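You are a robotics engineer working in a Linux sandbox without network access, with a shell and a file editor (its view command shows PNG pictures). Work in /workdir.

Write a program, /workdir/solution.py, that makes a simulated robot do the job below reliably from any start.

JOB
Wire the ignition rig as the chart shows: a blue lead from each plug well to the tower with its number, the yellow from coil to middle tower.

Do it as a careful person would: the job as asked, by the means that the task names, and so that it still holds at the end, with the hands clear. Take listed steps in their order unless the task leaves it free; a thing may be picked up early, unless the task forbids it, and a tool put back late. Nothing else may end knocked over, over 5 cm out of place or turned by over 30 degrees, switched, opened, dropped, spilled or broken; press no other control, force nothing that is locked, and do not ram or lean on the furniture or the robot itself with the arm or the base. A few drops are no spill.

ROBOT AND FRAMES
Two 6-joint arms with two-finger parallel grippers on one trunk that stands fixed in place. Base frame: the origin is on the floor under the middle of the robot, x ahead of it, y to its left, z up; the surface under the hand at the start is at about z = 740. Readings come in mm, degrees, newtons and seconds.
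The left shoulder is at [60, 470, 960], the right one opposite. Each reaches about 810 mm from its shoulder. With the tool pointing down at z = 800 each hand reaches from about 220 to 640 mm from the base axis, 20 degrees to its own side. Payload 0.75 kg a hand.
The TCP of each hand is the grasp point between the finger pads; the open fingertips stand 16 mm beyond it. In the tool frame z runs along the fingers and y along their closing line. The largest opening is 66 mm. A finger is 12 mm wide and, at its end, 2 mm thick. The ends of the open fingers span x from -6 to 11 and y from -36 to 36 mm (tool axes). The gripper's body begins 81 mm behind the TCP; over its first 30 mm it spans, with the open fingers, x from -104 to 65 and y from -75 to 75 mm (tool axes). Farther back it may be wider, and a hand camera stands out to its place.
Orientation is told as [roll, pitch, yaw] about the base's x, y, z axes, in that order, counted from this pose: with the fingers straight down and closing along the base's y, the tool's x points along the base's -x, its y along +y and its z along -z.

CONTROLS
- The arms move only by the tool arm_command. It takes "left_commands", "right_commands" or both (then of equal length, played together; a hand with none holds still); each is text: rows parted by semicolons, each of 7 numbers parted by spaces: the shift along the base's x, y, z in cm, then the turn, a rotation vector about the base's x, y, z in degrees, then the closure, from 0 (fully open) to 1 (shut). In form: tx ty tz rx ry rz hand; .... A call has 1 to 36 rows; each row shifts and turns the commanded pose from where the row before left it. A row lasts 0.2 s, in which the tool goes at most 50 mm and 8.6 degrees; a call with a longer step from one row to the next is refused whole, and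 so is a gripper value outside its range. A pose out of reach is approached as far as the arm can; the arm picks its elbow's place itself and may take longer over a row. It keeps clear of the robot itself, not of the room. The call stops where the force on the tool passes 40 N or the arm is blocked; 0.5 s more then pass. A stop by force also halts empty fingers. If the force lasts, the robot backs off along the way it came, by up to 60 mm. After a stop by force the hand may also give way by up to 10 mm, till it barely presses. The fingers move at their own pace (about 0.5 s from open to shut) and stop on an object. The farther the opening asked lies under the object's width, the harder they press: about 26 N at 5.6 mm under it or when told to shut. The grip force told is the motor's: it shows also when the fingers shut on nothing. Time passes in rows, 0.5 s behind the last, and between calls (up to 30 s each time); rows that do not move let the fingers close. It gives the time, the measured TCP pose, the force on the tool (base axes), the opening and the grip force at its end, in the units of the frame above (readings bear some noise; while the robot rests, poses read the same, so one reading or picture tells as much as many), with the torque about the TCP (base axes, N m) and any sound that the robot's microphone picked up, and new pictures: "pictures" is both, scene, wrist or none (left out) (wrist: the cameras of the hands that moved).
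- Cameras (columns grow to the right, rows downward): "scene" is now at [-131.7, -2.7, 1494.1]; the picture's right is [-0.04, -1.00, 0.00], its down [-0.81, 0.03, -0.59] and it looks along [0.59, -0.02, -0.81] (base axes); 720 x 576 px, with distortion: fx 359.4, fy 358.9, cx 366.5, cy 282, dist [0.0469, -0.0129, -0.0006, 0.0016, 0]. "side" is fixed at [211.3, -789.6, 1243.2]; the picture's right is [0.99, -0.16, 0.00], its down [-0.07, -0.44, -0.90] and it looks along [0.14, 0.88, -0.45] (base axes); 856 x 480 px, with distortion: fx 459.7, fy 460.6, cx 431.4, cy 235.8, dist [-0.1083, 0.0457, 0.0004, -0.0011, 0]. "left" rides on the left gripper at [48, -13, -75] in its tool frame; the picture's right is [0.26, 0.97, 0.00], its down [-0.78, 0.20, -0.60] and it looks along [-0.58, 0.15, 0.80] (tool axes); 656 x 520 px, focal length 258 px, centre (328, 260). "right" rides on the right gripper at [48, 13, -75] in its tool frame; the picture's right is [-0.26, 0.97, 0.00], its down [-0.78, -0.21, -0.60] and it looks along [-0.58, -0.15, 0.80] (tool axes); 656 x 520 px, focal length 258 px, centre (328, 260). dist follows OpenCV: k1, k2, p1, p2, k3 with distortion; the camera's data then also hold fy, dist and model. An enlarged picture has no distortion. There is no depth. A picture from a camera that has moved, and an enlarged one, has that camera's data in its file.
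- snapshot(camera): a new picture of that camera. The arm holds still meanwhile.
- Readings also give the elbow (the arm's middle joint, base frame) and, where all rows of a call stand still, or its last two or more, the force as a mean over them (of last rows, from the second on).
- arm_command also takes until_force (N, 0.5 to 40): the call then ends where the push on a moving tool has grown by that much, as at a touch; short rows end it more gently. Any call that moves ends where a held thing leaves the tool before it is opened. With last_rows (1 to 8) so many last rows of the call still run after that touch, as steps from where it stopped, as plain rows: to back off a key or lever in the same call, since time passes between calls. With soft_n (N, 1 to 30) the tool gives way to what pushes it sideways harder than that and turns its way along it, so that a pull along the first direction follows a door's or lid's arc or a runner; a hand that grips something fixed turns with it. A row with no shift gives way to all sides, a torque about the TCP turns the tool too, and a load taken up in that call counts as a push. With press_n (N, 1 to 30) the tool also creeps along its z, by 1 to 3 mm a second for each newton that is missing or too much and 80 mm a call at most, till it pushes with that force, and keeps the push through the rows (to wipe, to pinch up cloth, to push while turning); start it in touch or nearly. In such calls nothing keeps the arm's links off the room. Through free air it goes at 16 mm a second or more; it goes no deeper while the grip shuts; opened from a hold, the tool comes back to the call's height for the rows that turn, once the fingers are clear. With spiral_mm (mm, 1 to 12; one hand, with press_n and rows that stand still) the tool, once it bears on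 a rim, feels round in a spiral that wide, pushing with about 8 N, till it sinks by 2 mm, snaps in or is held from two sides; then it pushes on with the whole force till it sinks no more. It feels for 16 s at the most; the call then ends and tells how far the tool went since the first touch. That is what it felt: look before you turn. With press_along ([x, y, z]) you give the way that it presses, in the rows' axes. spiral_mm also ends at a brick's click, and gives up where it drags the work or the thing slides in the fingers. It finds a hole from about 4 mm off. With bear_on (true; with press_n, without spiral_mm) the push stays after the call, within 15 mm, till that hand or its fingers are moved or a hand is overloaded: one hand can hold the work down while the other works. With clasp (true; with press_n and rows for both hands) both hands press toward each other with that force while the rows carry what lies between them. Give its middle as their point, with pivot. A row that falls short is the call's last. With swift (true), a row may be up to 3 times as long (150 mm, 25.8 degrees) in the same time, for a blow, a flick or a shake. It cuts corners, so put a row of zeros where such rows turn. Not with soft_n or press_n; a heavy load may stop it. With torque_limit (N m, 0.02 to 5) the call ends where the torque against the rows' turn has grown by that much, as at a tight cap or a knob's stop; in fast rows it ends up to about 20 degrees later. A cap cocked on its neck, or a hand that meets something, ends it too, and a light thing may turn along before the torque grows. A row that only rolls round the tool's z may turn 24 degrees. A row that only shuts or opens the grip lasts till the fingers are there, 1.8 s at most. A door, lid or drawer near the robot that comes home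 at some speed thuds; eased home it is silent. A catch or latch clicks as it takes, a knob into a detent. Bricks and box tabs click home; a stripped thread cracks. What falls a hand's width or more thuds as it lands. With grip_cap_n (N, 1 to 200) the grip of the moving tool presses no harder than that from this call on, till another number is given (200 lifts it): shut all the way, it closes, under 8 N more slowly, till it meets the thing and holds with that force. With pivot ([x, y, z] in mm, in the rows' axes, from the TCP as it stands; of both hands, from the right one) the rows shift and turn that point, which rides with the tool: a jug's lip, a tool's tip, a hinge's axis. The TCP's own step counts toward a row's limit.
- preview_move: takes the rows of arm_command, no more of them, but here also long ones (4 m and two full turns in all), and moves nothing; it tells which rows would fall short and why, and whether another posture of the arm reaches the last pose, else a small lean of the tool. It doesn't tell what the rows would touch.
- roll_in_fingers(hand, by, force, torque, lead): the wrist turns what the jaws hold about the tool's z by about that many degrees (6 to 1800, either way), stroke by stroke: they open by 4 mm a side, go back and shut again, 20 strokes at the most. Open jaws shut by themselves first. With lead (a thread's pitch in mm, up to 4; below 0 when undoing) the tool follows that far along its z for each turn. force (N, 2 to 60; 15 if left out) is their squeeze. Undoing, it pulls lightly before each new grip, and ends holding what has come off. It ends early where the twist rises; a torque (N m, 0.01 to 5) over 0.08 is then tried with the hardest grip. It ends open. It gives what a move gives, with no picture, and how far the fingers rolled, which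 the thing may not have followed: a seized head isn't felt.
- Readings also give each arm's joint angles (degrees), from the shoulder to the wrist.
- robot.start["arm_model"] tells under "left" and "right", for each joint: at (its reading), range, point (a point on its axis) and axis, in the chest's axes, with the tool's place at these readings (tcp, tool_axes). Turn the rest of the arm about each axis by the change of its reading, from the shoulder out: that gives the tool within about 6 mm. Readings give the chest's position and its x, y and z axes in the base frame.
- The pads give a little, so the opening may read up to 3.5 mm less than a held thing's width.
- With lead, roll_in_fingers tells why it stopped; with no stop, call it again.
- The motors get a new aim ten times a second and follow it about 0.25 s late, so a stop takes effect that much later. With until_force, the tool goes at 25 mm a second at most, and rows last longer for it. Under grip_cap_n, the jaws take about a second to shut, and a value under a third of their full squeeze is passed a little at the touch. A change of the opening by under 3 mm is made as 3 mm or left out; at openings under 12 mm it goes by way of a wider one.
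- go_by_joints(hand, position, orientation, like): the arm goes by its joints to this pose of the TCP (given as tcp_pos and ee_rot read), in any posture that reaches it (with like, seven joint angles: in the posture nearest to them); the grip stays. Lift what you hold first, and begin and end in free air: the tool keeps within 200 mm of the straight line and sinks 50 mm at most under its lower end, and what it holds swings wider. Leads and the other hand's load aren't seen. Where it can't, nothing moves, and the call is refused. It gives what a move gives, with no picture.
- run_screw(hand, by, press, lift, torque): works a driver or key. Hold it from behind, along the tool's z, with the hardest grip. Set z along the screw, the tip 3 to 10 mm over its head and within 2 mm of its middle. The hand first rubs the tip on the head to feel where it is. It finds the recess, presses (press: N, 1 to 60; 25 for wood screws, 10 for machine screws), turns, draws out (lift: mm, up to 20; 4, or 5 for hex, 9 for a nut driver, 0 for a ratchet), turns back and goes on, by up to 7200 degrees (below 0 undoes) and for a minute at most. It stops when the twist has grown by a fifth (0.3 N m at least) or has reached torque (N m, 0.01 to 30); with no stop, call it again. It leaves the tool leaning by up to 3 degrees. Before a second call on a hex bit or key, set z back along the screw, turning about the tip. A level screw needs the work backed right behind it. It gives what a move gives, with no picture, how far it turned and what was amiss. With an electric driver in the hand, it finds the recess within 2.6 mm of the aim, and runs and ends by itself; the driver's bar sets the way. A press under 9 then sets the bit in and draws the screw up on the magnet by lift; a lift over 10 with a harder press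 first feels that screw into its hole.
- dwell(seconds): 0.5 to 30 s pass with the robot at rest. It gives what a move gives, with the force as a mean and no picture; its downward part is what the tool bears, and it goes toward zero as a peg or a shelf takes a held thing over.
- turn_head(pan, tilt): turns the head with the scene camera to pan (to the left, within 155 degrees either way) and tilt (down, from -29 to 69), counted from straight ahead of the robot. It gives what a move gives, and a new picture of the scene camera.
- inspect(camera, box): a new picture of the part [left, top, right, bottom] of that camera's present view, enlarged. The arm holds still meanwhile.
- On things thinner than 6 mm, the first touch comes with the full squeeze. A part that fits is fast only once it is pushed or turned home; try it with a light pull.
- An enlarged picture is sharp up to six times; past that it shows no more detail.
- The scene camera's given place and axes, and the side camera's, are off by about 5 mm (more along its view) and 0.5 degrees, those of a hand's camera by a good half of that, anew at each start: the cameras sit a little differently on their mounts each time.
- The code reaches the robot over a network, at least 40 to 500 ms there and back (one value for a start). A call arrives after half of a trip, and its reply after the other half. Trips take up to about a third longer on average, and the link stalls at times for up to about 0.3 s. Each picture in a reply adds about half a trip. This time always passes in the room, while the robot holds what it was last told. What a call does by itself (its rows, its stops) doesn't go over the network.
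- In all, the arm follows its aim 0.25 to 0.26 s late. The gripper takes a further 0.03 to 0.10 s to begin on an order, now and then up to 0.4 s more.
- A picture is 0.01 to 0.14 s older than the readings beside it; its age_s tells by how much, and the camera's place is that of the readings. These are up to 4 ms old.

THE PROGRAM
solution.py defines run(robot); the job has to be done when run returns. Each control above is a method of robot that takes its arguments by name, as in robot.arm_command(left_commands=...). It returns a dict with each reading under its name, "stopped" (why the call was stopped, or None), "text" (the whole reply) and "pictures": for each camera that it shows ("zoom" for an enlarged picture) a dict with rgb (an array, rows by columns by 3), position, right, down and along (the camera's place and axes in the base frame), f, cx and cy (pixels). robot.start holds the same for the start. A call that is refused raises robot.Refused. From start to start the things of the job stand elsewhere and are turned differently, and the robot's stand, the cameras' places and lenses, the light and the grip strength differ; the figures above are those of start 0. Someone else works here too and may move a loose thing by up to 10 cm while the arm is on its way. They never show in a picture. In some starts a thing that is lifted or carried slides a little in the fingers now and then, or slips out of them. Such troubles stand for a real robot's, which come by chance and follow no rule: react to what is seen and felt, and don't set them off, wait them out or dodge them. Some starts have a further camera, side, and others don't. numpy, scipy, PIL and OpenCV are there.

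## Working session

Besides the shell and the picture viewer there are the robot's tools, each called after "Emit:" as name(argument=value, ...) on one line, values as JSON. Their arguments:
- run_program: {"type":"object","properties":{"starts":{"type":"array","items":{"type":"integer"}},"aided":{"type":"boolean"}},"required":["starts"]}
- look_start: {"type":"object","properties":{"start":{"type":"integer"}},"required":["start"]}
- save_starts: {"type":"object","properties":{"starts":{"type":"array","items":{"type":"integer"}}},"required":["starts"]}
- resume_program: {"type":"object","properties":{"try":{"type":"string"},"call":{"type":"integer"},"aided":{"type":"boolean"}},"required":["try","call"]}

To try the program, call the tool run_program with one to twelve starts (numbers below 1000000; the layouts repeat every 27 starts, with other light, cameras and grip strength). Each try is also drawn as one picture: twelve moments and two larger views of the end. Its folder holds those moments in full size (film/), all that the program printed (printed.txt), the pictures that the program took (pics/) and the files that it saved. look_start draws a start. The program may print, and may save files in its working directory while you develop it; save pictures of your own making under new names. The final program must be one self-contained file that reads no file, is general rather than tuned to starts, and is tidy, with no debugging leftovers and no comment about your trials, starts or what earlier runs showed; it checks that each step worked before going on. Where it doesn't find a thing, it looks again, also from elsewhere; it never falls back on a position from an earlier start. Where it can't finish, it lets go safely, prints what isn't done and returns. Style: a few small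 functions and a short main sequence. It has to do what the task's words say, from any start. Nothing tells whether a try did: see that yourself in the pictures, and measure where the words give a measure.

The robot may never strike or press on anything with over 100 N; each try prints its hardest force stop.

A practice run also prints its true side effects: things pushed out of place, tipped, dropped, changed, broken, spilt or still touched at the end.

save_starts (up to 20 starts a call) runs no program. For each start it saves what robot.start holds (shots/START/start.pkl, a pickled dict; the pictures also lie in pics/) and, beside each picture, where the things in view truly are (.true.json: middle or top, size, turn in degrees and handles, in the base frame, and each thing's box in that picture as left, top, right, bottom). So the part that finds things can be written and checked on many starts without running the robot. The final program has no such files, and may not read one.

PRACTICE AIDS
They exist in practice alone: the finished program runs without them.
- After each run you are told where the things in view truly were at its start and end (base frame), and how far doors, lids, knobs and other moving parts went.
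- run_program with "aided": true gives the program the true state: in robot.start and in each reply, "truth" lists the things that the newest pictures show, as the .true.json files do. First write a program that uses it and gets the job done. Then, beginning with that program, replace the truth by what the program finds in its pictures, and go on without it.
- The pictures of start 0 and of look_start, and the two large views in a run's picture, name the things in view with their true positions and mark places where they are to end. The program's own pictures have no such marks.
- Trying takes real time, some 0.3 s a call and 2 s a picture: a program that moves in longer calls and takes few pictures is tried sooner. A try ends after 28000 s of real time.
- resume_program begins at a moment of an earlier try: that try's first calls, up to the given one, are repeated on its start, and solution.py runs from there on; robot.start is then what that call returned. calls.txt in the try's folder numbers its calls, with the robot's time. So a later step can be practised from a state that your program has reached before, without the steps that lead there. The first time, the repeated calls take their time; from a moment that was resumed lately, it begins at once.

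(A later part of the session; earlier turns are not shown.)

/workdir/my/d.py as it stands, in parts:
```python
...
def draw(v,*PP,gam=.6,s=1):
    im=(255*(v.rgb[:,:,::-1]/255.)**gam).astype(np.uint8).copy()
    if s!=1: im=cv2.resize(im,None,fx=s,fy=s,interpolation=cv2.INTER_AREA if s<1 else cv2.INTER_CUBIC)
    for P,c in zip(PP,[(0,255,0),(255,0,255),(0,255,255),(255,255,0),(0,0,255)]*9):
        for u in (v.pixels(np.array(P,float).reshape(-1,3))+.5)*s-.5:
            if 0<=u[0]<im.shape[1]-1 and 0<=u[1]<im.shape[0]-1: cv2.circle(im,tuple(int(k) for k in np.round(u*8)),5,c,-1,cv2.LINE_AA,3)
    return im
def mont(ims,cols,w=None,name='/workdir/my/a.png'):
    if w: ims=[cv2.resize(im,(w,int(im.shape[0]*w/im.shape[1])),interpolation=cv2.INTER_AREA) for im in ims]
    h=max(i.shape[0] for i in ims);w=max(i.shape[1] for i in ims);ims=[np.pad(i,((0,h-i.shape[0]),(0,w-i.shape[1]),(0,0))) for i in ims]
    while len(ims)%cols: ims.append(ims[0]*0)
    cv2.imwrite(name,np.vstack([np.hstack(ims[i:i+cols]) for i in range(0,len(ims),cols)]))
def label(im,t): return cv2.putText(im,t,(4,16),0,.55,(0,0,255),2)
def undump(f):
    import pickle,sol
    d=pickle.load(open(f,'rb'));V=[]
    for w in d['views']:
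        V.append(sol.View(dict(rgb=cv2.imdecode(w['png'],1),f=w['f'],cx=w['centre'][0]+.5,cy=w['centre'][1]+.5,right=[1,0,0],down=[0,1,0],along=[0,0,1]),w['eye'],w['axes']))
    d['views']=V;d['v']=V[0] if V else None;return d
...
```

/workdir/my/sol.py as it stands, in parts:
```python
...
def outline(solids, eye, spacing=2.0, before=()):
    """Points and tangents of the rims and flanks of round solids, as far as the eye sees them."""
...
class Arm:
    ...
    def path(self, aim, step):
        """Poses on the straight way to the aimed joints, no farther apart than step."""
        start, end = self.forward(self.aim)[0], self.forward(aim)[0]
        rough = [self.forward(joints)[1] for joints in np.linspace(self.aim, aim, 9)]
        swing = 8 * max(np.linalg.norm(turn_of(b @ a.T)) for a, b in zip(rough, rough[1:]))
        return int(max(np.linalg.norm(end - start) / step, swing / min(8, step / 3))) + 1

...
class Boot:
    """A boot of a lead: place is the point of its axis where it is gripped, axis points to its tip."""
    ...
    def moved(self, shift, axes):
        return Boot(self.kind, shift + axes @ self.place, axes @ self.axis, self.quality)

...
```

```bash
cd /workdir && cat src/50_survey.py src/60_handle.py src/70_job.py
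```

```text
# ---------------------------------------------------------------- finding the leads

BENCH = np.stack(np.meshgrid(np.arange(-330, 40, 2.0), np.arange(-250, 560, 2.0), [6.0], indexing="ij"), -1)[:, :, 0]
LENGTHS = {"blue": 450.0, "yellow": 288.0}


def colours(view):
    """For each pixel, how far (0 to 1) it is blue, yellow, black and gray, judged against the bench's wood."""
    logs = np.log(cv2.GaussianBlur(view.rgb, (0, 0), 0.8) + 12)
    wood = view.sample(logs, BENCH[40:150, 30:370]).reshape(-1, 3)
    wood = wood[wood[:, 0] > wood[:, 2] + 0.1]
    wood = np.median(wood, 0) if len(wood) else np.log([210, 180, 140])
    (r, g, b), warmth = cv2.split(logs), max(wood[0] - wood[2], 0.25)

    def ramp(values, low, high):
        return np.clip((values - low) / (high - low), 0, 1).astype(np.float32)

    blue, dark = ramp(b - r, 0.25, 0.55), ramp(g - wood[1], -0.75, -1.05)
    plain = ramp((r - b) / warmth, 0.7, 0.4) - blue
    return {"blue": blue, "yellow": ramp(2 * g - b - r - wood @ (-1, 2, -1), 0.2, 0.45),
            "black": plain * dark, "gray": plain * (1 - dark)}


def on_bench(chart, points):
    """Reads a chart of the bench at the points."""
    where = ((points[..., 1::-1] - BENCH[0, 0, 1::-1]) / 2).astype(np.float32)
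    return cv2.remap(chart, where, None, cv2.INTER_LINEAR)


def likeness(charts, cable, kind, yaw):
    """For each place of the bench, how much it looks like a boot of that heading with its cable behind it."""
    offsets = 2 * grid(range(-26, 27), range(-26, 27), [0]).reshape(53, 53, 3)
    along, across = offsets @ heading(yaw) - GRIP, np.abs(offsets @ heading(yaw + 90))
    body = np.uint8(across < np.interp(along, *SHAPES[kind].T, left=0, right=0) * (kind == "black" or along < 0))
    around = cv2.dilate(body, np.ones((7, 7))) - cv2.dilate(body, np.ones((3, 3)))
    behind = (-64 < along) & (along < -45) & (across < 2)
    body, around, behind = (cv2.filter2D(chart, -1, np.float32(patch / patch.sum()))
                            for chart, patch in ((charts[kind], body), (charts[kind], around), (cable, behind)))
    return (body - around) * behind


def find_boots(view, charts):
    cable = cv2.morphologyEx(np.maximum(charts["blue"], charts["yellow"]), cv2.MORPH_TOPHAT, np.ones((11, 11)))
    cable = cv2.dilate(cable, np.ones((3, 3)))
    choices = list(itertools.product(("black", "gray"), range(0, 360, 8)))
    scores = np.array([likeness(charts, cable, *choice) for choice in choices]) * (BENCH[..., 0] < -8)
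    found = []
    while scores.max() > 0.3 and len(found) < 16:
        choice, i, j = np.unravel_index(scores.argmax(), scores.shape)
        kind, yaw = choices[choice]
        boot = Boot(kind, BENCH[i, j] + 3 * unit(view.eye - BENCH[i, j]), heading(yaw)).fitted(view, [2, 1.5, 0.3, 2, 4], 2)
        boot.quality += scores.max()
        behind = (boot.rear - np.arange(2, 16)[:, None] * boot.axis)[None]
        boot.colour = max(LENGTHS, key=lambda colour: on_bench(charts[colour], behind).mean())
        found.append(boot)
        alike = np.array([heading(other) @ boot.axis > 0 for _, other in choices])
        scores[alike] *= np.linalg.norm(BENCH - BENCH[i, j], axis=-1) > 15
    return found


def follow_cable(chart, boot, length):
    """Smooth courses of that length from the boot along the charted colour, and what speaks against each."""
    count = int(length / 12)
    step, bends = length / count, np.array([-30, -20, -12, -6, 0, 6, 12, 20, 30])
    courses, yaws, costs = boot.rear[None, None], yaw_of(-boot.axis)[None], np.zeros(1)
    for _ in range(count):
        parents = np.repeat(np.arange(len(yaws)), len(bends))
        yaws, costs = (yaws[:, None] + bends).ravel(), (costs[:, None] + (bends / 30) ** 2).ravel()
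        points = courses[parents, -1:] + heading(yaws)[:, None] * step * np.array([[1 / 3], [2 / 3], [1]])
        costs = costs + 1 - on_bench(chart, points).mean(1)
        order = np.argsort(costs)
        cells = np.round(points[order, -1, :2] / 3) @ (1, 1e3) + np.round(yaws[order] / 12) * 1e6
        keep = order[np.sort(np.unique(cells, return_index=True)[1])[:1500]]
        courses, yaws, costs = np.hstack([courses[parents[keep]], points[keep, -1:]]), yaws[keep], costs[keep]
    return courses, costs


class Survey:
    """What lies on the bench, as the views show it."""

    def __init__(self, views):
        self.charts, self.boots, found = {}, [], []
        for view in views:
            charts = {name: view.sample(mask, BENCH) for name, mask in colours(view).items()}
            found += find_boots(view, charts)
            self.charts = {name: np.maximum(chart, self.charts.get(name, 0)) for name, chart in charts.items()}
        for boot in sorted(found, key=lambda boot: -boot.quality):
            if boot.quality > 0.65 and not any(boot.overlaps(other) for other in self.boots):
                self.boots.append(boot)
        dump('survey', views, boots=[b.__dict__ for b in self.boots])  # DEBUG

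    def ends(self, colour, kind):
        return [boot for boot in self.boots if (boot.colour, boot.kind) == (colour, kind)]

    def courses(self, boot):
        chart = np.maximum(self.charts[boot.colour], 0.5 * np.max(list(self.charts.values()), 0))
        return follow_cable(chart, boot, LENGTHS[boot.colour])

    def doubts(self, boot, others):
        """What speaks against each of the other boots being on the same cable as this one."""
        courses, costs = self.courses(boot)
        ways = unit(courses[:, -1] - courses[:, -2])
        return [np.min(costs + np.linalg.norm((courses[:, -1] - other.rear)[:, :2], axis=1) / 5 + 4 * (1 - ways @ other.axis))
                for other in others]

    def room(self, places, yaw):
        """How much free bench (mm, up to 16) a boot and the fingers would have around them at each place."""
        free = 2 * cv2.distanceTransform(np.uint8(sum(self.charts.values()) < 0.6), cv2.DIST_L2, 5)
        spots = places[:, None] + np.array([-22, -7, 7, 20, 33])[:, None] * heading(yaw)
        return np.minimum((on_bench(free, spots) - [-4, 6, 6, 0, -4]).min(1), 16)


# ---------------------------------------------------------------- taking, laying and plugging a boot

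HIGH = 175.0  # the hands travel at this height
LEANS = range(-35, 36, 5)
RIG_BOXES = [((0, 90, 0), (200, 390, 132)), ((0, -37, 0), (200, 37, 117)), ((18, -60, 0), (200, 60, 139)),
             ((0, -150, 0), (200, -90, 94)), ((0, -190, -9), (200, 400, 2))]
FINGER = np.array([(-1, 1, 16), (9, 1, 16), (-5, 19, -10), (12, 19, -10), (-11, 42, -45), (16, 42, -45)])
PALM = np.vstack([grid((-20, 0, 20), (-75, 75), (-81, -111)), grid((-104, -75, -45, 70), (-30, 0, 30), [-81])])


def hand_points(opening):
    finger = FINGER + opening / 2 * Y
    return np.vstack([finger, finger * (1, -1, 1), PALM])


def clearance(pose, plugged):
    """How far the half open hand stays from the rig and the boots in it."""
    boxes = np.array(RIG_BOXES + [(SOCKETS[name] - (55, 10, 200), SOCKETS[name] + 10) for name in plugged], float)
    points = (pose[0] + hand_points(28) @ pose[1].T)[:, None]
    return np.maximum(boxes[:, 0] - points, points - boxes[:, 1]).max(2).min()


def straddle(boot, axes, opening, above):
    """The pose at which the fingers are on both sides of a lying boot, their lowest corner that far above the bench."""
    lowest = ((hand_points(opening) - (3, 0, 16)) @ axes[2]).min()
    depth = min((boot.radius - above + lowest) / -axes[2, 2], 8)
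    return boot.place - axes @ (3, 0, 16 - depth), axes


def grasp_axes(arm, boot, plugged, tilts=(20, 12, 28)):
    """The most upright way of holding the hand at the boot that is in reach and clear of the rig and the robot."""
    options = []
    for tilt, lean in itertools.product(tilts, LEANS):
        pose = straddle(boot, attitude(yaw_of(boot.axis), tilt, lean), 20, 0)
        gap = clearance(pose, plugged)
        if gap > 3:
            options.append((abs(lean) * (1 + tilt / 25) + abs(tilt - 20) / 2 + 3 * max(0, 10 - gap), pose))
    for _, (tcp, axes) in sorted(options, key=lambda option: option[0]):
        far = (arm.turned @ tcp + arm.origin)[0] + (PALM @ axes[0]).min() > 200
        if arm.reaches((tcp, axes)) and arm.reaches((tcp + 45 * Z, axes)) and (far or arm.allows((tcp - 3 * (X + Z), axes))):
            return axes
    return None


def overhead(arm, pose, height=HIGH):
    """The pose raised to that height, and drawn toward the shoulder as far as the reach asks."""
    tcp = np.r_[pose[0][:2], height]
    inward = unit((arm.pivots[1] - arm.origin) @ arm.turned - tcp) * (1, 1, 0)
    return next((tcp + d * inward for d in range(0, 120, 15) if arm.reaches((tcp + d * inward, pose[1]))), tcp), pose[1]


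def rise(*arms):
    move({arm: (arm.pose[0] + 15 * Z - 30 * arm.pose[1][:, 2], arm.pose[1]) for arm in arms}, 15)
    move({arm: overhead(arm, arm.pose, max(HIGH, arm.pose[0][2])) for arm in arms})


def let_go(*arms):
    for arm in arms:
        arm.opening, arm.held = 27.0, None
    drive({arm: arm.aim for arm in arms})
    rise(*arms)
    park(*arms)


def take(arm, boot, plugged):
    """Grips a boot where it lies, after a close look at it."""
    axes, arm.opening = grasp_axes(arm, boot, plugged), 2 * boot.radius + 10
    hover = straddle(boot, axes, arm.opening, 0)[0] + 42 * Z, axes
    move({arm: overhead(arm, hover)}, 45)
    move({arm: (hover[0] + 15 * Z - 8 * X * (clearance(hover, plugged) < 15), axes)})
    arm.settle(hover, within=4)
    view = arm.look(boot.surroundings(28))
    seen = boot.fitted(view, [5, 5, 3, 3, 6], 10).fitted(view, [2, 1, 2, 3, 2], 2)
    axes = grasp_axes(arm, seen, plugged) if seen.quality > 0.22 else None
    log('take', dump('take', view, b=seen.__dict__), arm.side, seen.kind, seen.place, 'off', seen.place - boot.place, 'yaw %.0f' % yaw_of(seen.axis), 'q', seen.quality, None if axes is None else axes[:, 2].round(2).tolist())  # DEBUG
    if axes is not None:
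        tcp = straddle(seen, axes, arm.opening, 1.5)[0]
        for height, within in ((20, 2), (8, 1.5), (0, 1.2)):
            arm.settle((tcp + height * Z, axes), 14 * Z, within, 3)
        arm.grip(2 * seen.radius + 1)
        arm.settle(straddle(seen, axes, 16, 1), 14 * Z, 1, 2)
        tcp, axes = arm.pose
        arm.grip(0)
        arm.held = Boot(seen.kind, (seen.place - tcp) @ axes * (1, 0, 1), seen.axis @ axes * (1, 0, 1))
        log('held', arm.held.place, arm.gap)  # DEBUG
    if not arm.holds():
        let_go(arm)
    return arm.holds()


def lay(places, plugged):
    """Lays the held boots down on the bench, each at its (place, yaw), and lets go."""
    poses = {}
    for arm, (place, yaw) in places.items():
        boot = Boot(arm.held.kind, np.r_[place[:2], arm.held.radius + 4], heading(yaw))
        axes = grasp_axes(arm, boot, plugged, [np.degrees(np.arcsin(arm.held.axis[2]))])
        poses[arm] = arm.holding(boot.place + 15 * Z, yaw) if axes is None else (boot.place - axes @ arm.held.place, axes)
    move({arm: overhead(arm, pose, 130) for arm, pose in poses.items()}, 20)
    for height in (25, 8, 0):
        move({arm: (tcp + height * Z, axes) for arm, (tcp, axes) in poses.items()}, 20)
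    let_go(*poses)


def sight(arm, name):
    """Looks between the fingers: notes how the boot sits in them, and gives the place where the socket is seen."""
    held, mouth = arm.held, SOCKETS[name]
    view = arm.look(np.vstack([*held.moved(*arm.pose).surroundings(12), mouth - 25 * Z]))
    squash = min(1, (arm.gap + 1.3) / (2 * held.radius))
    for spread, coarse in (([4, 0.7, 3, 7, 1.5], 8), ([1.5, 0.5, 1.5, 3, 1], 2)):
        held = held.fitted(view.within(arm.pose), spread, coarse, arm.shows, squash)
    tcp, axes = arm.pose
    points, tangents = outline([socket_solid(name)], view.eye, 0.8, [held.moved(tcp, axes).solid])
    shown = arm.shows((points - tcp) @ axes)
    shift, quality = search(lambda shifts, blur: view.match(points[shown] + shifts[:, None], tangents[shown], blur).mean(1),
                            np.zeros(3), [0.8, 2.5, 2.5], np.geomspace(6, 1, 12), 200)
    log('sight', dump('sight', view, h=held.__dict__, pose=arm.pose, pts=points[shown] + shift, gap=arm.gap, name=name, h0=arm.held.__dict__), name, 'held', held.place, 'tilt %.0f' % np.degrees(np.arcsin(held.axis[2])), 'dtip', held.tip - arm.held.tip, held.quality, 'socket', shift, quality)  # DEBUG
    arm.held = held
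    return mouth + shift


def facing(arm, tip):
    """The pose that points the held boot into the rig with its tip at that place, leaning as little as the reach allows."""
    home = tip * (0, 1, 1) - (GRIP - 15) * X
    lean = next((lean for lean in range(0, 40, 4) if arm.reaches(arm.holding(home, 0, -arm.sign * lean))), 40)
    return arm.holding(tip - arm.held.reach * X, 0, -arm.sign * lean)


def push_home(arm, mouth):
    """Enters the socket and pushes straight along it, harder and harder, till the boot snaps in."""
    tip, (tcp, axes) = arm.held.tip, facing(arm, mouth)
    arm.settle((tcp - 5 * X, axes), tip, 1.2, 4)
    arm.settle((tcp - 2.5 * X, axes), tip, 0.8, 3)
    free, slack, snapped = arm.aim - arm.joints, arm.slack, False
    for depth in (1, 3, 5):
        arm.nudge((tcp + depth * X, axes), tip)
    for force in (5, 9, 13, 17, 21, 25, 28, 31, 31):
        now = arm.held.moved(*arm.pose)
        log('push', force, now.tip - mouth, turn_of(arm.pose[1] @ axes.T))  # DEBUG
        if force > 13 and now.tip[0] < mouth[0] + 4:
            break
        straight = arm.joints_for((now.place - axes @ arm.held.place, axes))
        moving = drive({arm: straight + free + np.degrees(arm.jacobian(arm.held.place)[0]) * force / 1000 / STIFFNESS}, 10)
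        snapped = "snap" in arm.heard
        if snapped or not moving:
            break
    drive({arm: arm.joints + free - slack})
    arm.slack = np.zeros(6)
    log('pushed', snapped, force, arm.held.moved(*arm.pose).tip - mouth)  # DEBUG
    return snapped


def plug(arm, name):
    """Plugs the held boot into the socket and lets go of it. If it won't go in, the hand keeps it."""
    mouth = SOCKETS[name]
    move({arm: overhead(arm, facing(arm, mouth - 30 * X), mouth[2] + 70)}, 20)
    for offset in (0 * Z, 0 * Z, -1.7 * Z, 1.7 * Z):
        for back, within in ((26, 6), (11, 2.5)):
            if not arm.holds():
                return False
            arm.settle(facing(arm, mouth - back * X), arm.held.tip, within, 4)
        mouth = sight(arm, name)
        if push_home(arm, mouth + offset):
            let_go(arm)
            return True
    arm.settle(facing(arm, mouth - 30 * X), within=6)
    return False


# ---------------------------------------------------------------- the job

FRONT = -275.0  # here a lifted lead is clear of the loops of the plugged ones


class Job:
    def __init__(self, robot):
        self.left, self.right = self.arms = Arm(robot, "left"), Arm(robot, "right")
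        self.plugged, self.couples = set(), []
        park(*self.arms)
        self.head = Head(robot)
        log('head', self.head.origin, turn_of(self.head.turned), self.head.quality)  # DEBUG
        for arm in self.arms:
            calibrate(arm, self.head)
            rise(arm)
            park(arm)

    def survey(self):
        return Survey([self.head.look(grid((-305, 30), ys, [0])) for ys in ((-240, 190), (90, 520))])

    def blue_leads(self, survey):
        """The loose blue leads as (black boot, gray boot), those nearest to the rig first."""
        blacks, grays = survey.ends("blue", "black"), survey.ends("blue", "gray")
        doubts = np.array([survey.doubts(black, grays) for black in blacks]).reshape(len(blacks), len(grays))
        log('doubts', doubts.round(1).tolist())  # DEBUG
        leads = [(blacks[i], grays[j]) for i, j in zip(*linear_sum_assignment(np.minimum(doubts, 18))) if doubts[i, j] < 18]
        return sorted(leads, key=lambda lead: -lead[0].place[0] - lead[1].place[0])

    def lift(self, boots):
        """Takes the boots, one to a hand, and lifts them with their cable slack."""
        for arm, boot in boots.items():
            if not take(arm, boot, self.plugged):
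                for other in filter(Arm.holds, self.arms):
                    let_go(other)
                return False
        poses = {arm: (arm.pose[0] - 12 * boot.axis + 45 * Z, arm.pose[1]) for arm, boot in boots.items()}
        move(poses, 15)
        move({arm: overhead(arm, pose, 130) for arm, pose in poses.items()}, 20)
        return True

    def stage_yellow(self):
        survey = self.survey()
        boots = dict(zip(self.arms, sorted(survey.ends("yellow", "gray"), key=lambda boot: -boot.place[1])))
        far = min(240, 115 - self.head.origin[1])
        places = grid(range(-256, -211, 2), np.arange(far - 30, far + 1, 5), [0])
        first = places[np.argmax(survey.room(places, 90) - 0.03 * np.linalg.norm(places - (-235, far, 0), axis=1))]
        places = grid(range(-256, -170, 2), first[1] - np.arange(280, 321, 5), [0])
        second = places[np.argmax(survey.room(places, -90) - 0.03 * np.linalg.norm(places - first + 320 * Y, axis=1))]
        log('stage', first, second, survey.room(first[None], 90), survey.room(second[None], -90))  # DEBUG
        if self.lift(boots):
            lay({self.left: (first, 90), self.right: (second, -90)}, self.plugged)

    def wire_blue(self, number):
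        sockets = {self.right: f"tower {number}", self.left: f"well {number}"}
        boots = dict(zip(self.arms, self.blue_leads(self.survey())[0]))
        if not self.lift(boots):
            return
        tower = SOCKETS[sockets[self.right]]
        if self.plugged:
            middle = np.mean([arm.pose[0][1] for arm in self.arms])
            move({arm: arm.holding(np.array([FRONT, middle + 230 * arm.sign, HIGH]), 90 * arm.sign) for arm in self.arms}, 20)
        move({self.right: self.right.holding(np.array([-90, tower[1] - 20, HIGH]), 0),
              self.left: self.left.holding(np.array([-90, tower[1] + 340, HIGH]), 25)}, 20)
        for arm, name in sockets.items():
            if arm.holds() and plug(arm, name):
                self.plugged.add(name)

    def wire_yellow(self):
        arm = self.right
        for name in ("tower middle", "coil"):
            boot = max(self.survey().ends("yellow", "gray"), key=lambda boot: boot.place[1] * (1 if name != "coil" else -1))
            if self.lift({arm: boot}):
                if name != "coil":
                    move({arm: arm.holding(np.array([FRONT, boot.place[1] - 95, HIGH]), 80)}, 20)
                if plug(arm, name):
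                    self.plugged.add(name)


def run(robot):
    job = Job(robot)
    job.stage_yellow()
    for number in (2, 4):
        job.wire_blue(number)
    job.wire_yellow()
    for number in (1, 3):
        job.wire_blue(number)
    job.survey()  # DEBUG
    dump('rig', [job.head.look(grid((-60, 20), ys, (30, 120))) for ys in ((-150, 60), (100, 380))])  # DEBUG
    print(sorted(job.plugged))
```

```bash
cd /workdir && cat my/dbg.py my/d.py my/build.sh; ls runs/014_start11; grep -v '^   \.' runs/014_start11/log.txt | cut -c1-230
```

```text
import pickle, time
np.set_printoptions(precision=1, suppress=True, linewidth=200)
_N = [0]
def dump(tag, view, **kw):
    _N[0] += 1
    vs = view if isinstance(view, list) else [view]
    pickle.dump(dict(views=[dict(png=cv2.imencode('.png', v.rgb.astype(np.uint8))[1], f=v.f, centre=v.centre, eye=v.eye, axes=v.axes) for v in vs], **kw), open('%03d_%s.pkl' % (_N[0], tag), 'wb'))
    return _N[0]
_LOG = open('log.txt', 'w')
_LAST = {}
_CALLS = [0]
def log(*a):
    print(*[('%.2f' % v if isinstance(v, (float, np.floating)) else v) for v in a], file=_LOG, flush=True)
def trace(aims, reply):
    _LAST.update(reply)
    extra = {k: v for k, v in reply.items() if v and ('sound' in k or k == 'stopped' or 'heard' in k)}
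    for A in aims:
        log('   . %.1f' % reply['clock'], A.side[0], A.pose[0], 'lag', A.aim - A.joints, 'F', A.force, 'gap', A.gap, extra or '')
def true_boots(A, truth):
    E = [np.array(e) for l in truth if 'lead' in l['name'] for e in l.get('corners', [])]
    out = []
    for t in truth:
        if 'boot' in t['name'] and E:
            c = np.array(t['centre']); e = min(E, key=lambda e: np.linalg.norm(e - c)); ax = unit(c - e) @ A.turned
            kind = 'black' if 'plug' in t['name'] else 'gray'
            out.append(Boot(kind, (c - A.origin) @ A.turned + ax * ((9 if kind == 'black' else 14.5) - GRIP), ax))
    return out
_ARMS = {}
_REC = open('rec.pkl', 'wb')
_trace0 = trace
def trace(aims, reply):
    _trace0(aims, reply)
    for A in aims: _ARMS[A.side] = A
    st = {s: {k: (v.__dict__ if isinstance(v, Boot) else v) for k, v in A.__dict__.items() if k not in ('robot', 'camera')} | dict(eye=A.camera.eye, axes=A.camera.axes) for s, A in _ARMS.items()}
    pickle.dump(dict(reply={k: v for k, v in reply.items() if k not in ('pictures', 'text', 'truth')}, st=st, moved=[A.side for A in aims]), _REC); _REC.flush()
def revive(robot, st):
    arms = []
    for side in ('left', 'right'):
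        A = Arm.__new__(Arm); A.__dict__.update(st[side]); A.robot = robot
        for k, v in st[side].items():
            if isinstance(v, dict) and 'kind' in v: setattr(A, k, Boot(v['kind'], v['place'], v['axis'], v['quality']))
        A.camera = View(dict(rgb=np.zeros((520, 656, 3)), f=258, cx=328, cy=260, right=X, down=Y, along=Z), A.eye, A.axes); arms.append(A); _ARMS[side] = A
    return arms
import numpy as np,cv2
np.set_printoptions(precision=1,suppress=True,linewidth=200)
def draw(v,*PP,gam=.6,s=1):
    im=(255*(v.rgb[:,:,::-1]/255.)**gam).astype(np.uint8).copy()
    if s!=1: im=cv2.resize(im,None,fx=s,fy=s,interpolation=cv2.INTER_AREA if s<1 else cv2.INTER_CUBIC)
    for P,c in zip(PP,[(0,255,0),(255,0,255),(0,255,255),(255,255,0),(0,0,255)]*9):
        for u in (v.pixels(np.array(P,float).reshape(-1,3))+.5)*s-.5:
            if 0<=u[0]<im.shape[1]-1 and 0<=u[1]<im.shape[0]-1: cv2.circle(im,tuple(int(k) for k in np.round(u*8)),5,c,-1,cv2.LINE_AA,3)
    return im
def mont(ims,cols,w=None,name='/workdir/my/a.png'):
    if w: ims=[cv2.resize(im,(w,int(im.shape[0]*w/im.shape[1])),interpolation=cv2.INTER_AREA) for im in ims]
    h=max(i.shape[0] for i in ims);w=max(i.shape[1] for i in ims);ims=[np.pad(i,((0,h-i.shape[0]),(0,w-i.shape[1]),(0,0))) for i in ims]
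    while len(ims)%cols: ims.append(ims[0]*0)
    cv2.imwrite(name,np.vstack([np.hstack(ims[i:i+cols]) for i in range(0,len(ims),cols)]))
def label(im,t): return cv2.putText(im,t,(4,16),0,.55,(0,0,255),2)
def undump(f):
    import pickle,sol
    d=pickle.load(open(f,'rb'));V=[]
    for w in d['views']:
        V.append(sol.View(dict(rgb=cv2.imdecode(w['png'],1),f=w['f'],cx=w['centre'][0]+.5,cy=w['centre'][1]+.5,right=[1,0,0],down=[0,1,0],along=[0,0,1]),w['eye'],w['axes']))
    d['views']=V;d['v']=V[0] if V else None;return d
def recs(run):
    import pickle
    f=open(run+'/rec.pkl','rb');out=[]
    while True:
        try: out.append(pickle.load(f))
        except EOFError: return out
#!/bin/bash
cd /workdir; cat src/*.py > my/sol.py; if [ -n "$1" ]; then cat my/sol.py "$@" > solution.py; else cp my/sol.py solution.py; fi
001_cal.pkl
002_cal.pkl
003_cal.pkl
004_cal.pkl
005_cal.pkl
006_cal.pkl
007_cal.pkl
008_cal.pkl
009_cal.pkl
010_cal.pkl
011_survey.pkl
012_take.pkl
013_take.pkl
014_survey.pkl
015_take.pkl
016_take.pkl
017_sight.pkl
018_sight.pkl
019_sight.pkl
020_sight.pkl
021_sight.pkl
022_sight.pkl
023_survey.pkl
024_take.pkl
025_take.pkl
026_sight.pkl
027_sight.pkl
028_sight.pkl
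029_sight.pkl
030_sight.pkl
031_sight.pkl
032_survey.pkl
033_take.pkl
034_survey.pkl
calls.txt
film
film.png
log.txt
pics
printed.txt
rec.pkl
solution.py
head [ 498.4 -125.1  740.6] [0.  0.  0.2] 0.46
mount [-0.4  0.9  2. ] 0.38 play 1.15
view 0.16 258 [ 1.9  1.2 -0.8] [ 1.4 -0.1  0.5]
offsets [-0.   0.2 -0.  -0.9  1.1  0.4 -1.1  1.5 -0.3 -0.  -0.  -0.  -0.   0.   0.   0. ] cost 0.3
view 0.14 207 [ 2.1  1.9 -1.3] [-0.  -0.2 -0.2]
offsets [-0.1 -0.2  0.3 -0.5  1.2  0.  -3.9  1.9  0.  -0.   0.   0.   0.  -0.2 -0.1 -0.   0. ] cost 2.5
view 0.17 266 [ 0.2 -0.8 -0.2] [ 0.2 -0.5  0.4]
offsets [-0.4 -0.6  0.2  0.3  1.7 -0.8 -6.8  2.7  1.1 -0.   0.  -0.   0.2  0.   0.1 -0.1 -0.1  0.1] cost 7.0
view 0.12 179 [ 0.9  2.9 -0.2] [-0.4  0.2 -0.5]
offsets [-0.6 -0.5 -0.   0.5  1.8 -1.5 -6.5  2.   1.6 -0.   0.  -0.3  0.3 -0.2 -0.1 -0.1 -0.1  0.   0.1] cost 12.0
view 0.11 153 [ 1.4 -2.1 -0.7] [0.1 0.1 0.4]
offsets [-0.6 -0.5 -0.6  0.6  2.4 -1.5 -5.8  0.9  4.5 -0.   0.  -0.2  0.2 -0.2 -0.1 -0.2 -0.1  0.   0.2 -0. ] cost 15.9
mount [-1.9 -2.2 -1.1] 0.42 play 1.18
view 0.29 474 [ 4.1 -0.7  0.4] [-1.5 -1.2  1.3]
offsets [ 0.   0.1 -0.2 -1.9  0.3 -0.6 -1.2 -1.9 -0.4  0.   0.   0.  -0.  -0.  -0.  -0. ] cost 0.4
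view 0.25 433 [ 0.  -1.4 -0.2] [-0.2  0.2  0.2]
offsets [ 0.   0.4 -0.3 -1.4  0.3 -0.8 -2.3 -0.9 -2.7  0.   0.  -0.1 -0.3  0.  -0.  -0.1 -0. ] cost 1.4
view 0.21 364 [-1.6 -0.9 -0.1] [ 0.1 -0.3  0.1]
offsets [ 0.1  0.6  0.1 -1.8 -0.3 -0.3 -2.1 -1.  -5.6  0.   0.  -0.1 -0.2  0.1  0.  -0.1  0.   0. ] cost 2.3
view 0.20 340 [ 0.9  0.9 -0.2] [ 0.1 -0.5 -0. ]
offsets [ 0.  -0.1  0.4 -1.5 -0.1 -0.6 -3.8 -2.5 -1.7  0.   0.  -0.1 -0.3 -0.  -0.1 -0.1  0.1 -0.  -0.1] cost 5.0
view 0.18 306 [1.2 0.1 0.2] [-0.3 -0.3  0.2]
offsets [ 0.2 -0.   0.  -1.3  0.4 -0.4 -4.7 -1.  -1.5  0.1  0.1 -0.3 -0.2  0.1 -0.1  0.1  0.  -0.   0.1 -0.2] cost 8.4
stage [-222.  240.    0.] [-252.  -80.    0.] [8.] [16.]
take 12 left gray [-54.8 355.5   9.5] off [-2.  -1.1  1.2] yaw 89 q 0.35 [0.34, 0.2, -0.92]
held [ 2.6  0.  12.6] 9.90
take 13 right gray [-63.3  28.7  10.1] off [-3.2  1.5  1.8] yaw -91 q 0.38 [0.25, -0.21, -0.94]
held [ 1.9 -0.  12.1] 9.90
doubts [[23.9, 26.1, 22.8, 4.2], [6.3, 17.3, 2.7, 23.5], [2.3, 10.0, 7.7, 20.0], [12.8, 2.3, 18.6, 18.3]]
take 15 left black [-122.4  375.4    9.3] off [-2.1 -2.2  0.8] yaw 91 q 0.44 [-0.01, 0.34, -0.94]
held [2.3 0.  9.1] 11.20
take 16 right gray [-109.9 -111.6    8.6] off [-1.1  0.8  0.3] yaw -88 q 0.41 [0.01, -0.34, -0.94]
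held [ 2.6  0.  10.7] 10.00
sight 17 tower 2 held [ 3.8 -1.  13.1] tilt 15 dtip [ 0.4 -3.5 -0.4] 0.21 socket [ 0.   2.8 -3.1] 0.10
push 5 [ 3.1  1.  -0.2] [0.2 0.3 0.4]
push 9 [3.7 1.5 0.4] [ 0.2  0.2 -0.2]
push 13 [11.   0.2  4.4] [ 0.3 -0.9 -0.3]
push 17 [13.1  0.1  5.5] [-0.  -0.2 -0.6]
push 21 [12.9  0.3  4.8] [-0.2 -0.  -0.2]
push 25 [13.2  0.6  5. ] [-0.2 -0.1 -0.2]
push 28 [13.2  0.7  5. ] [-0.3 -0.1 -0.1]
push 31 [13.5  0.9  4.7] [-0.2 -0.1 -0.1]
pushed False 31 [14.   3.7  7.9]
sight 18 tower 2 held [ 4.2 -0.4 11. ] tilt -6 dtip [ -0.6   2.5 -15. ] 0.33 socket [ 0.2 -0.7  0. ] 0.07
push 5 [ 4.1 -0.1  0.8] [ 0.  0. -0.]
push 9 [3.8 0.  0.3] [-0.1 -0.   0.2]
push 13 [ 4.2 -0.3  0.3] [-0.2 -0.1  0.4]
push 17 [ 6.6 -0.7  0.7] [ 0.  -0.5  0.9]
push 21 [ 8.8 -0.6  1.1] [ 0.  -0.6  0.7]
push 25 [ 9.  -0.9  1.1] [-0.2 -0.4  0.3]
push 28 [ 9.2 -0.8  1. ] [-0.3 -0.2 -0. ]
push 31 [ 9.3 -0.9  0.9] [-0.3 -0.2 -0.3]
push 31 [ 9.4 -1.   0.9] [-0.3 -0.2 -0.4]
pushed False 31 [ 9.1 -0.8  1.1]
sight 19 tower 2 held [ 4.1 -0.4 11.3] tilt -2 dtip [-0.3  0.3  3.1] 0.34 socket [-0.1 -0.4 -0.4] 0.15
push 5 [ 0.1  1.3 -1.2] [-0.2  0.6 -0. ]
push 9 [ 0.2  1.7 -1.7] [-0.1  0.5 -0.1]
push 13 [ 0.2  1.7 -1.7] [-0.1  0.5 -0.1]
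push 17 [ 0.2  1.7 -1.7] [-0.1  0.5 -0.1]
pushed False 17 [ 0.   2.  -0.8]
sight 20 tower 2 held [ 4.2 -0.4 11.4] tilt -3 dtip [ 0.1 -0.2 -0.6] 0.31 socket [ 0.2 -0.3 -0.5] 0.12
push 5 [ 4.6 -0.3  0.1] [-0.3  0.2  0. ]
push 9 [ 4.9 -0.5 -0. ] [0.  0.4 0. ]
push 13 [ 7.1 -0.8  0. ] [0.4 0.1 0.2]
push 17 [ 9.4 -0.6 -0.2] [0.4 0.  0.2]
push 21 [11.9 -0.8  0.2] [0.4 0.  0.3]
push 25 [12.8 -0.5  0. ] [ 0.2  0.2 -0.2]
pushed False 25 [12.5 -0.7 -0. ]
sight 21 well 2 held [4.2 0.4 6.1] tilt 20 dtip [ 2.2  1.2 -2.1] 0.28 socket [0.3 0.  0.7] 0.15
push 5 [ 0.1 -0.8 -3.4] [0.1 0.6 0.3]
push 9 [ 0.2 -0.7 -4.2] [-0.1  0.3  0.8]
push 13 [ 0.3 -0.5 -4.4] [-0.2  0.3  0.8]
push 17 [ 0.9 -0.2 -4.3] [-0.2  0.2  0.8]
pushed False 17 [ 1.2 -0.3 -3.8]
sight 22 well 2 held [2.9 0.7 8.1] tilt 13 dtip [-3.   0.6 -3.7] 0.36 socket [ 0.8 -0.1 -0.1] 0.11
push 5 [ 2.   0.2 -0.4] [0.  0.3 0.3]
push 9 [ 2.1  0.3 -0.4] [0.  0.3 0.3]
push 13 [5.2 1.  0.3] [ 0.2 -0.2  0.1]
push 17 [11.   1.8  1.3] [ 0.4 -0.6 -0.1]
push 21 [14.3  1.9  1.7] [ 0.3 -0.4 -0.2]
push 25 [16.1  2.   1.4] [ 0.4 -0.3  0.1]
push 28 [18.1  2.1  1.4] [ 0.3 -0.2  0.2]
push 31 [22.9  2.2  1.4] [ 0.3 -0.6  0.1]
pushed True 31 [24.4  1.2  1. ]
doubts [[23.8, 23.1, 4.3], [2.4, 4.0, 19.8], [3.8, 2.6, 23.4], [86.1, 91.1, 73.9]]
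take 24 left black [-164.5  343.9    8.6] off [-2.  -2.5  0. ] yaw 90 q 0.43 [-0.0, 0.34, -0.94]
held [6.  0.  8.7] 11.20
take 25 right gray [-163.8 -141.7    8.8] off [-2.4  2.   0.4] yaw -90 q 0.40 [0.0, -0.34, -0.94]
held [ 3.  -0.  10.7] 10.00
sight 26 tower 4 held [ 3.5 -0.5  8.9] tilt 20 dtip [ 0.8 -0.6 -1.1] 0.36 socket [ 0.1 -0.4 -0.6] 0.19
push 5 [ 0.4 -1.1 -3.1] [-0.3  0.6 -0.5]
push 9 [ 0.4 -1.1 -5.9] [-0.1  0.   0.2]
push 13 [ 0.4 -0.9 -6.3] [ 0.1 -0.   0.2]
push 17 [ 0.7 -1.1 -6.5] [ 0.  -0.   0.4]
pushed False 17 [ 0.5 -1.  -6.6]
sight 27 tower 4 held [ 3.8 -0.5  8.6] tilt 13 dtip [-1.  -0.4 -4.6] 0.39 socket [ 0.3 -0.1 -1.3] 0.13
push 5 [ 1.1  0.4 -0.4] [-0.1  0.7 -0.1]
push 9 [ 1.4  0.2 -1.5] [-0.2  0.5 -0.1]
push 13 [ 1.5  0.1 -2.1] [-0.1  0.3 -0.1]
push 17 [ 2.2 -0.1 -1.9] [-0.1  0.2 -0.1]
pushed False 17 [ 7.4 -0.7  0. ]
sight 28 tower 4 held [ 4.3 -0.4  7.7] tilt 10 dtip [ 0.1  0.2 -2.9] 0.34 socket [ 0.2 -0.6 -0.5] 0.15
push 5 [-0.7  1.2 -3.5] [-0.4  0.8 -0. ]
push 9 [-0.7  1.5 -5.5] [-0.2  0.4  0.2]
push 13 [-0.7  1.6 -5.8] [-0.1  0.4  0.2]
push 17 [-0.6  1.6 -5.8] [-0.1  0.3  0. ]
pushed False 17 [-0.7  1.8 -5.8]
sight 29 tower 4 held [ 4.3 -0.4  8.1] tilt 4 dtip [-0.4 -0.4 -3.2] 0.34 socket [-0.1 -0.2 -0.2] 0.12
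push 5 [ 4.8 -0.1 -1. ] [-0.1  0.2  0.1]
push 9 [ 6.2 -0.3 -1.3] [-0.4 -0.2  0.2]
push 13 [ 8.2 -0.6 -0.9] [-0.4 -0.4  0. ]
push 17 [10.1 -0.6 -1.1] [-0.3 -0.5  0.3]
pushed True 17 [14.9 -0.6 -0.3]
sight 30 well 4 held [7.8 0.6 6.9] tilt 18 dtip [ 1.3  1.  -3.3] 0.34 socket [0.4 0.3 1.6] 0.11
push 5 [ 1.6 -0.3 -0.8] [0.2 0.5 0.3]
push 9 [ 1.8 -0.5 -2. ] [0.1 0.4 0.2]
push 13 [ 5.6  0.7 -0.8] [ 0.3 -0.  -0.3]
push 17 [ 8.   1.1 -1.2] [ 0.1 -0.1 -0.8]
push 21 [11.5  1.1 -0.5] [-0.1 -0.2 -1. ]
push 25 [14.6  1.3 -0.1] [-0.  -0.3 -0.6]
push 28 [15.   1.4 -0.4] [ 0.1 -0.2 -0.5]
push 31 [16.5  1.7 -0.4] [ 0.2 -0.3 -0.2]
push 31 [17.4  1.5 -0.5] [ 0.4 -0.4 -0.3]
pushed False 31 [20.2  0.6 -0. ]
sight 31 well 4 held [ 0.6 -0.5 10. ] tilt 42 dtip [ 2.4  1.1 19.5] 0.15 socket [-0.5  1.5 -4. ] 0.17
push 5 [ -5.1   0.9 -15.7] [1.  1.4 0.1]
push 9 [ -1.7   2.4 -17.1] [ 0.9 -0.1 -0.3]
push 13 [  5.9   9.8 -18.4] [ 1.  -0.5  0. ]
push 17 [ 23.5  15.8 -14.7] [ 3.5 -2.3 -3. ]
pushed False 17 [ 30.8  14.2 -13.6]
take 33 right gray [-231.2  239.7    8. ] off [-9.2 -3.7 -0.7] yaw 83 q 0.27 [-0.14, 0.23, -0.96]
held [-48.9  -0.  138.6] 0.00
```

```bash
cd /workdir && cat > my/t12.py <<'E'
import sys,glob;sys.path.insert(0,'/workdir/my')
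from d import *;import sol
from sol import *
ims=[]
for f in sys.argv[2:]:
    d=undump(f);v=d['v'];h=d['h'];b=Boot(h['kind'],h['place'],h['axis']).moved(*d['pose'])
    P,_=outline([b.solid],v.eye,2.0)
    ims.append(label(draw(v,P,d['pts'][::3]),f[-13:-10]+' '+d['name']))
mont(ims,int(sys.argv[1]),w=1900//int(sys.argv[1]) if len(ims)>2 else None)
E
python3 my/t12.py 4 runs/014_start11/*sight.pkl
```

```text
(no output)
```

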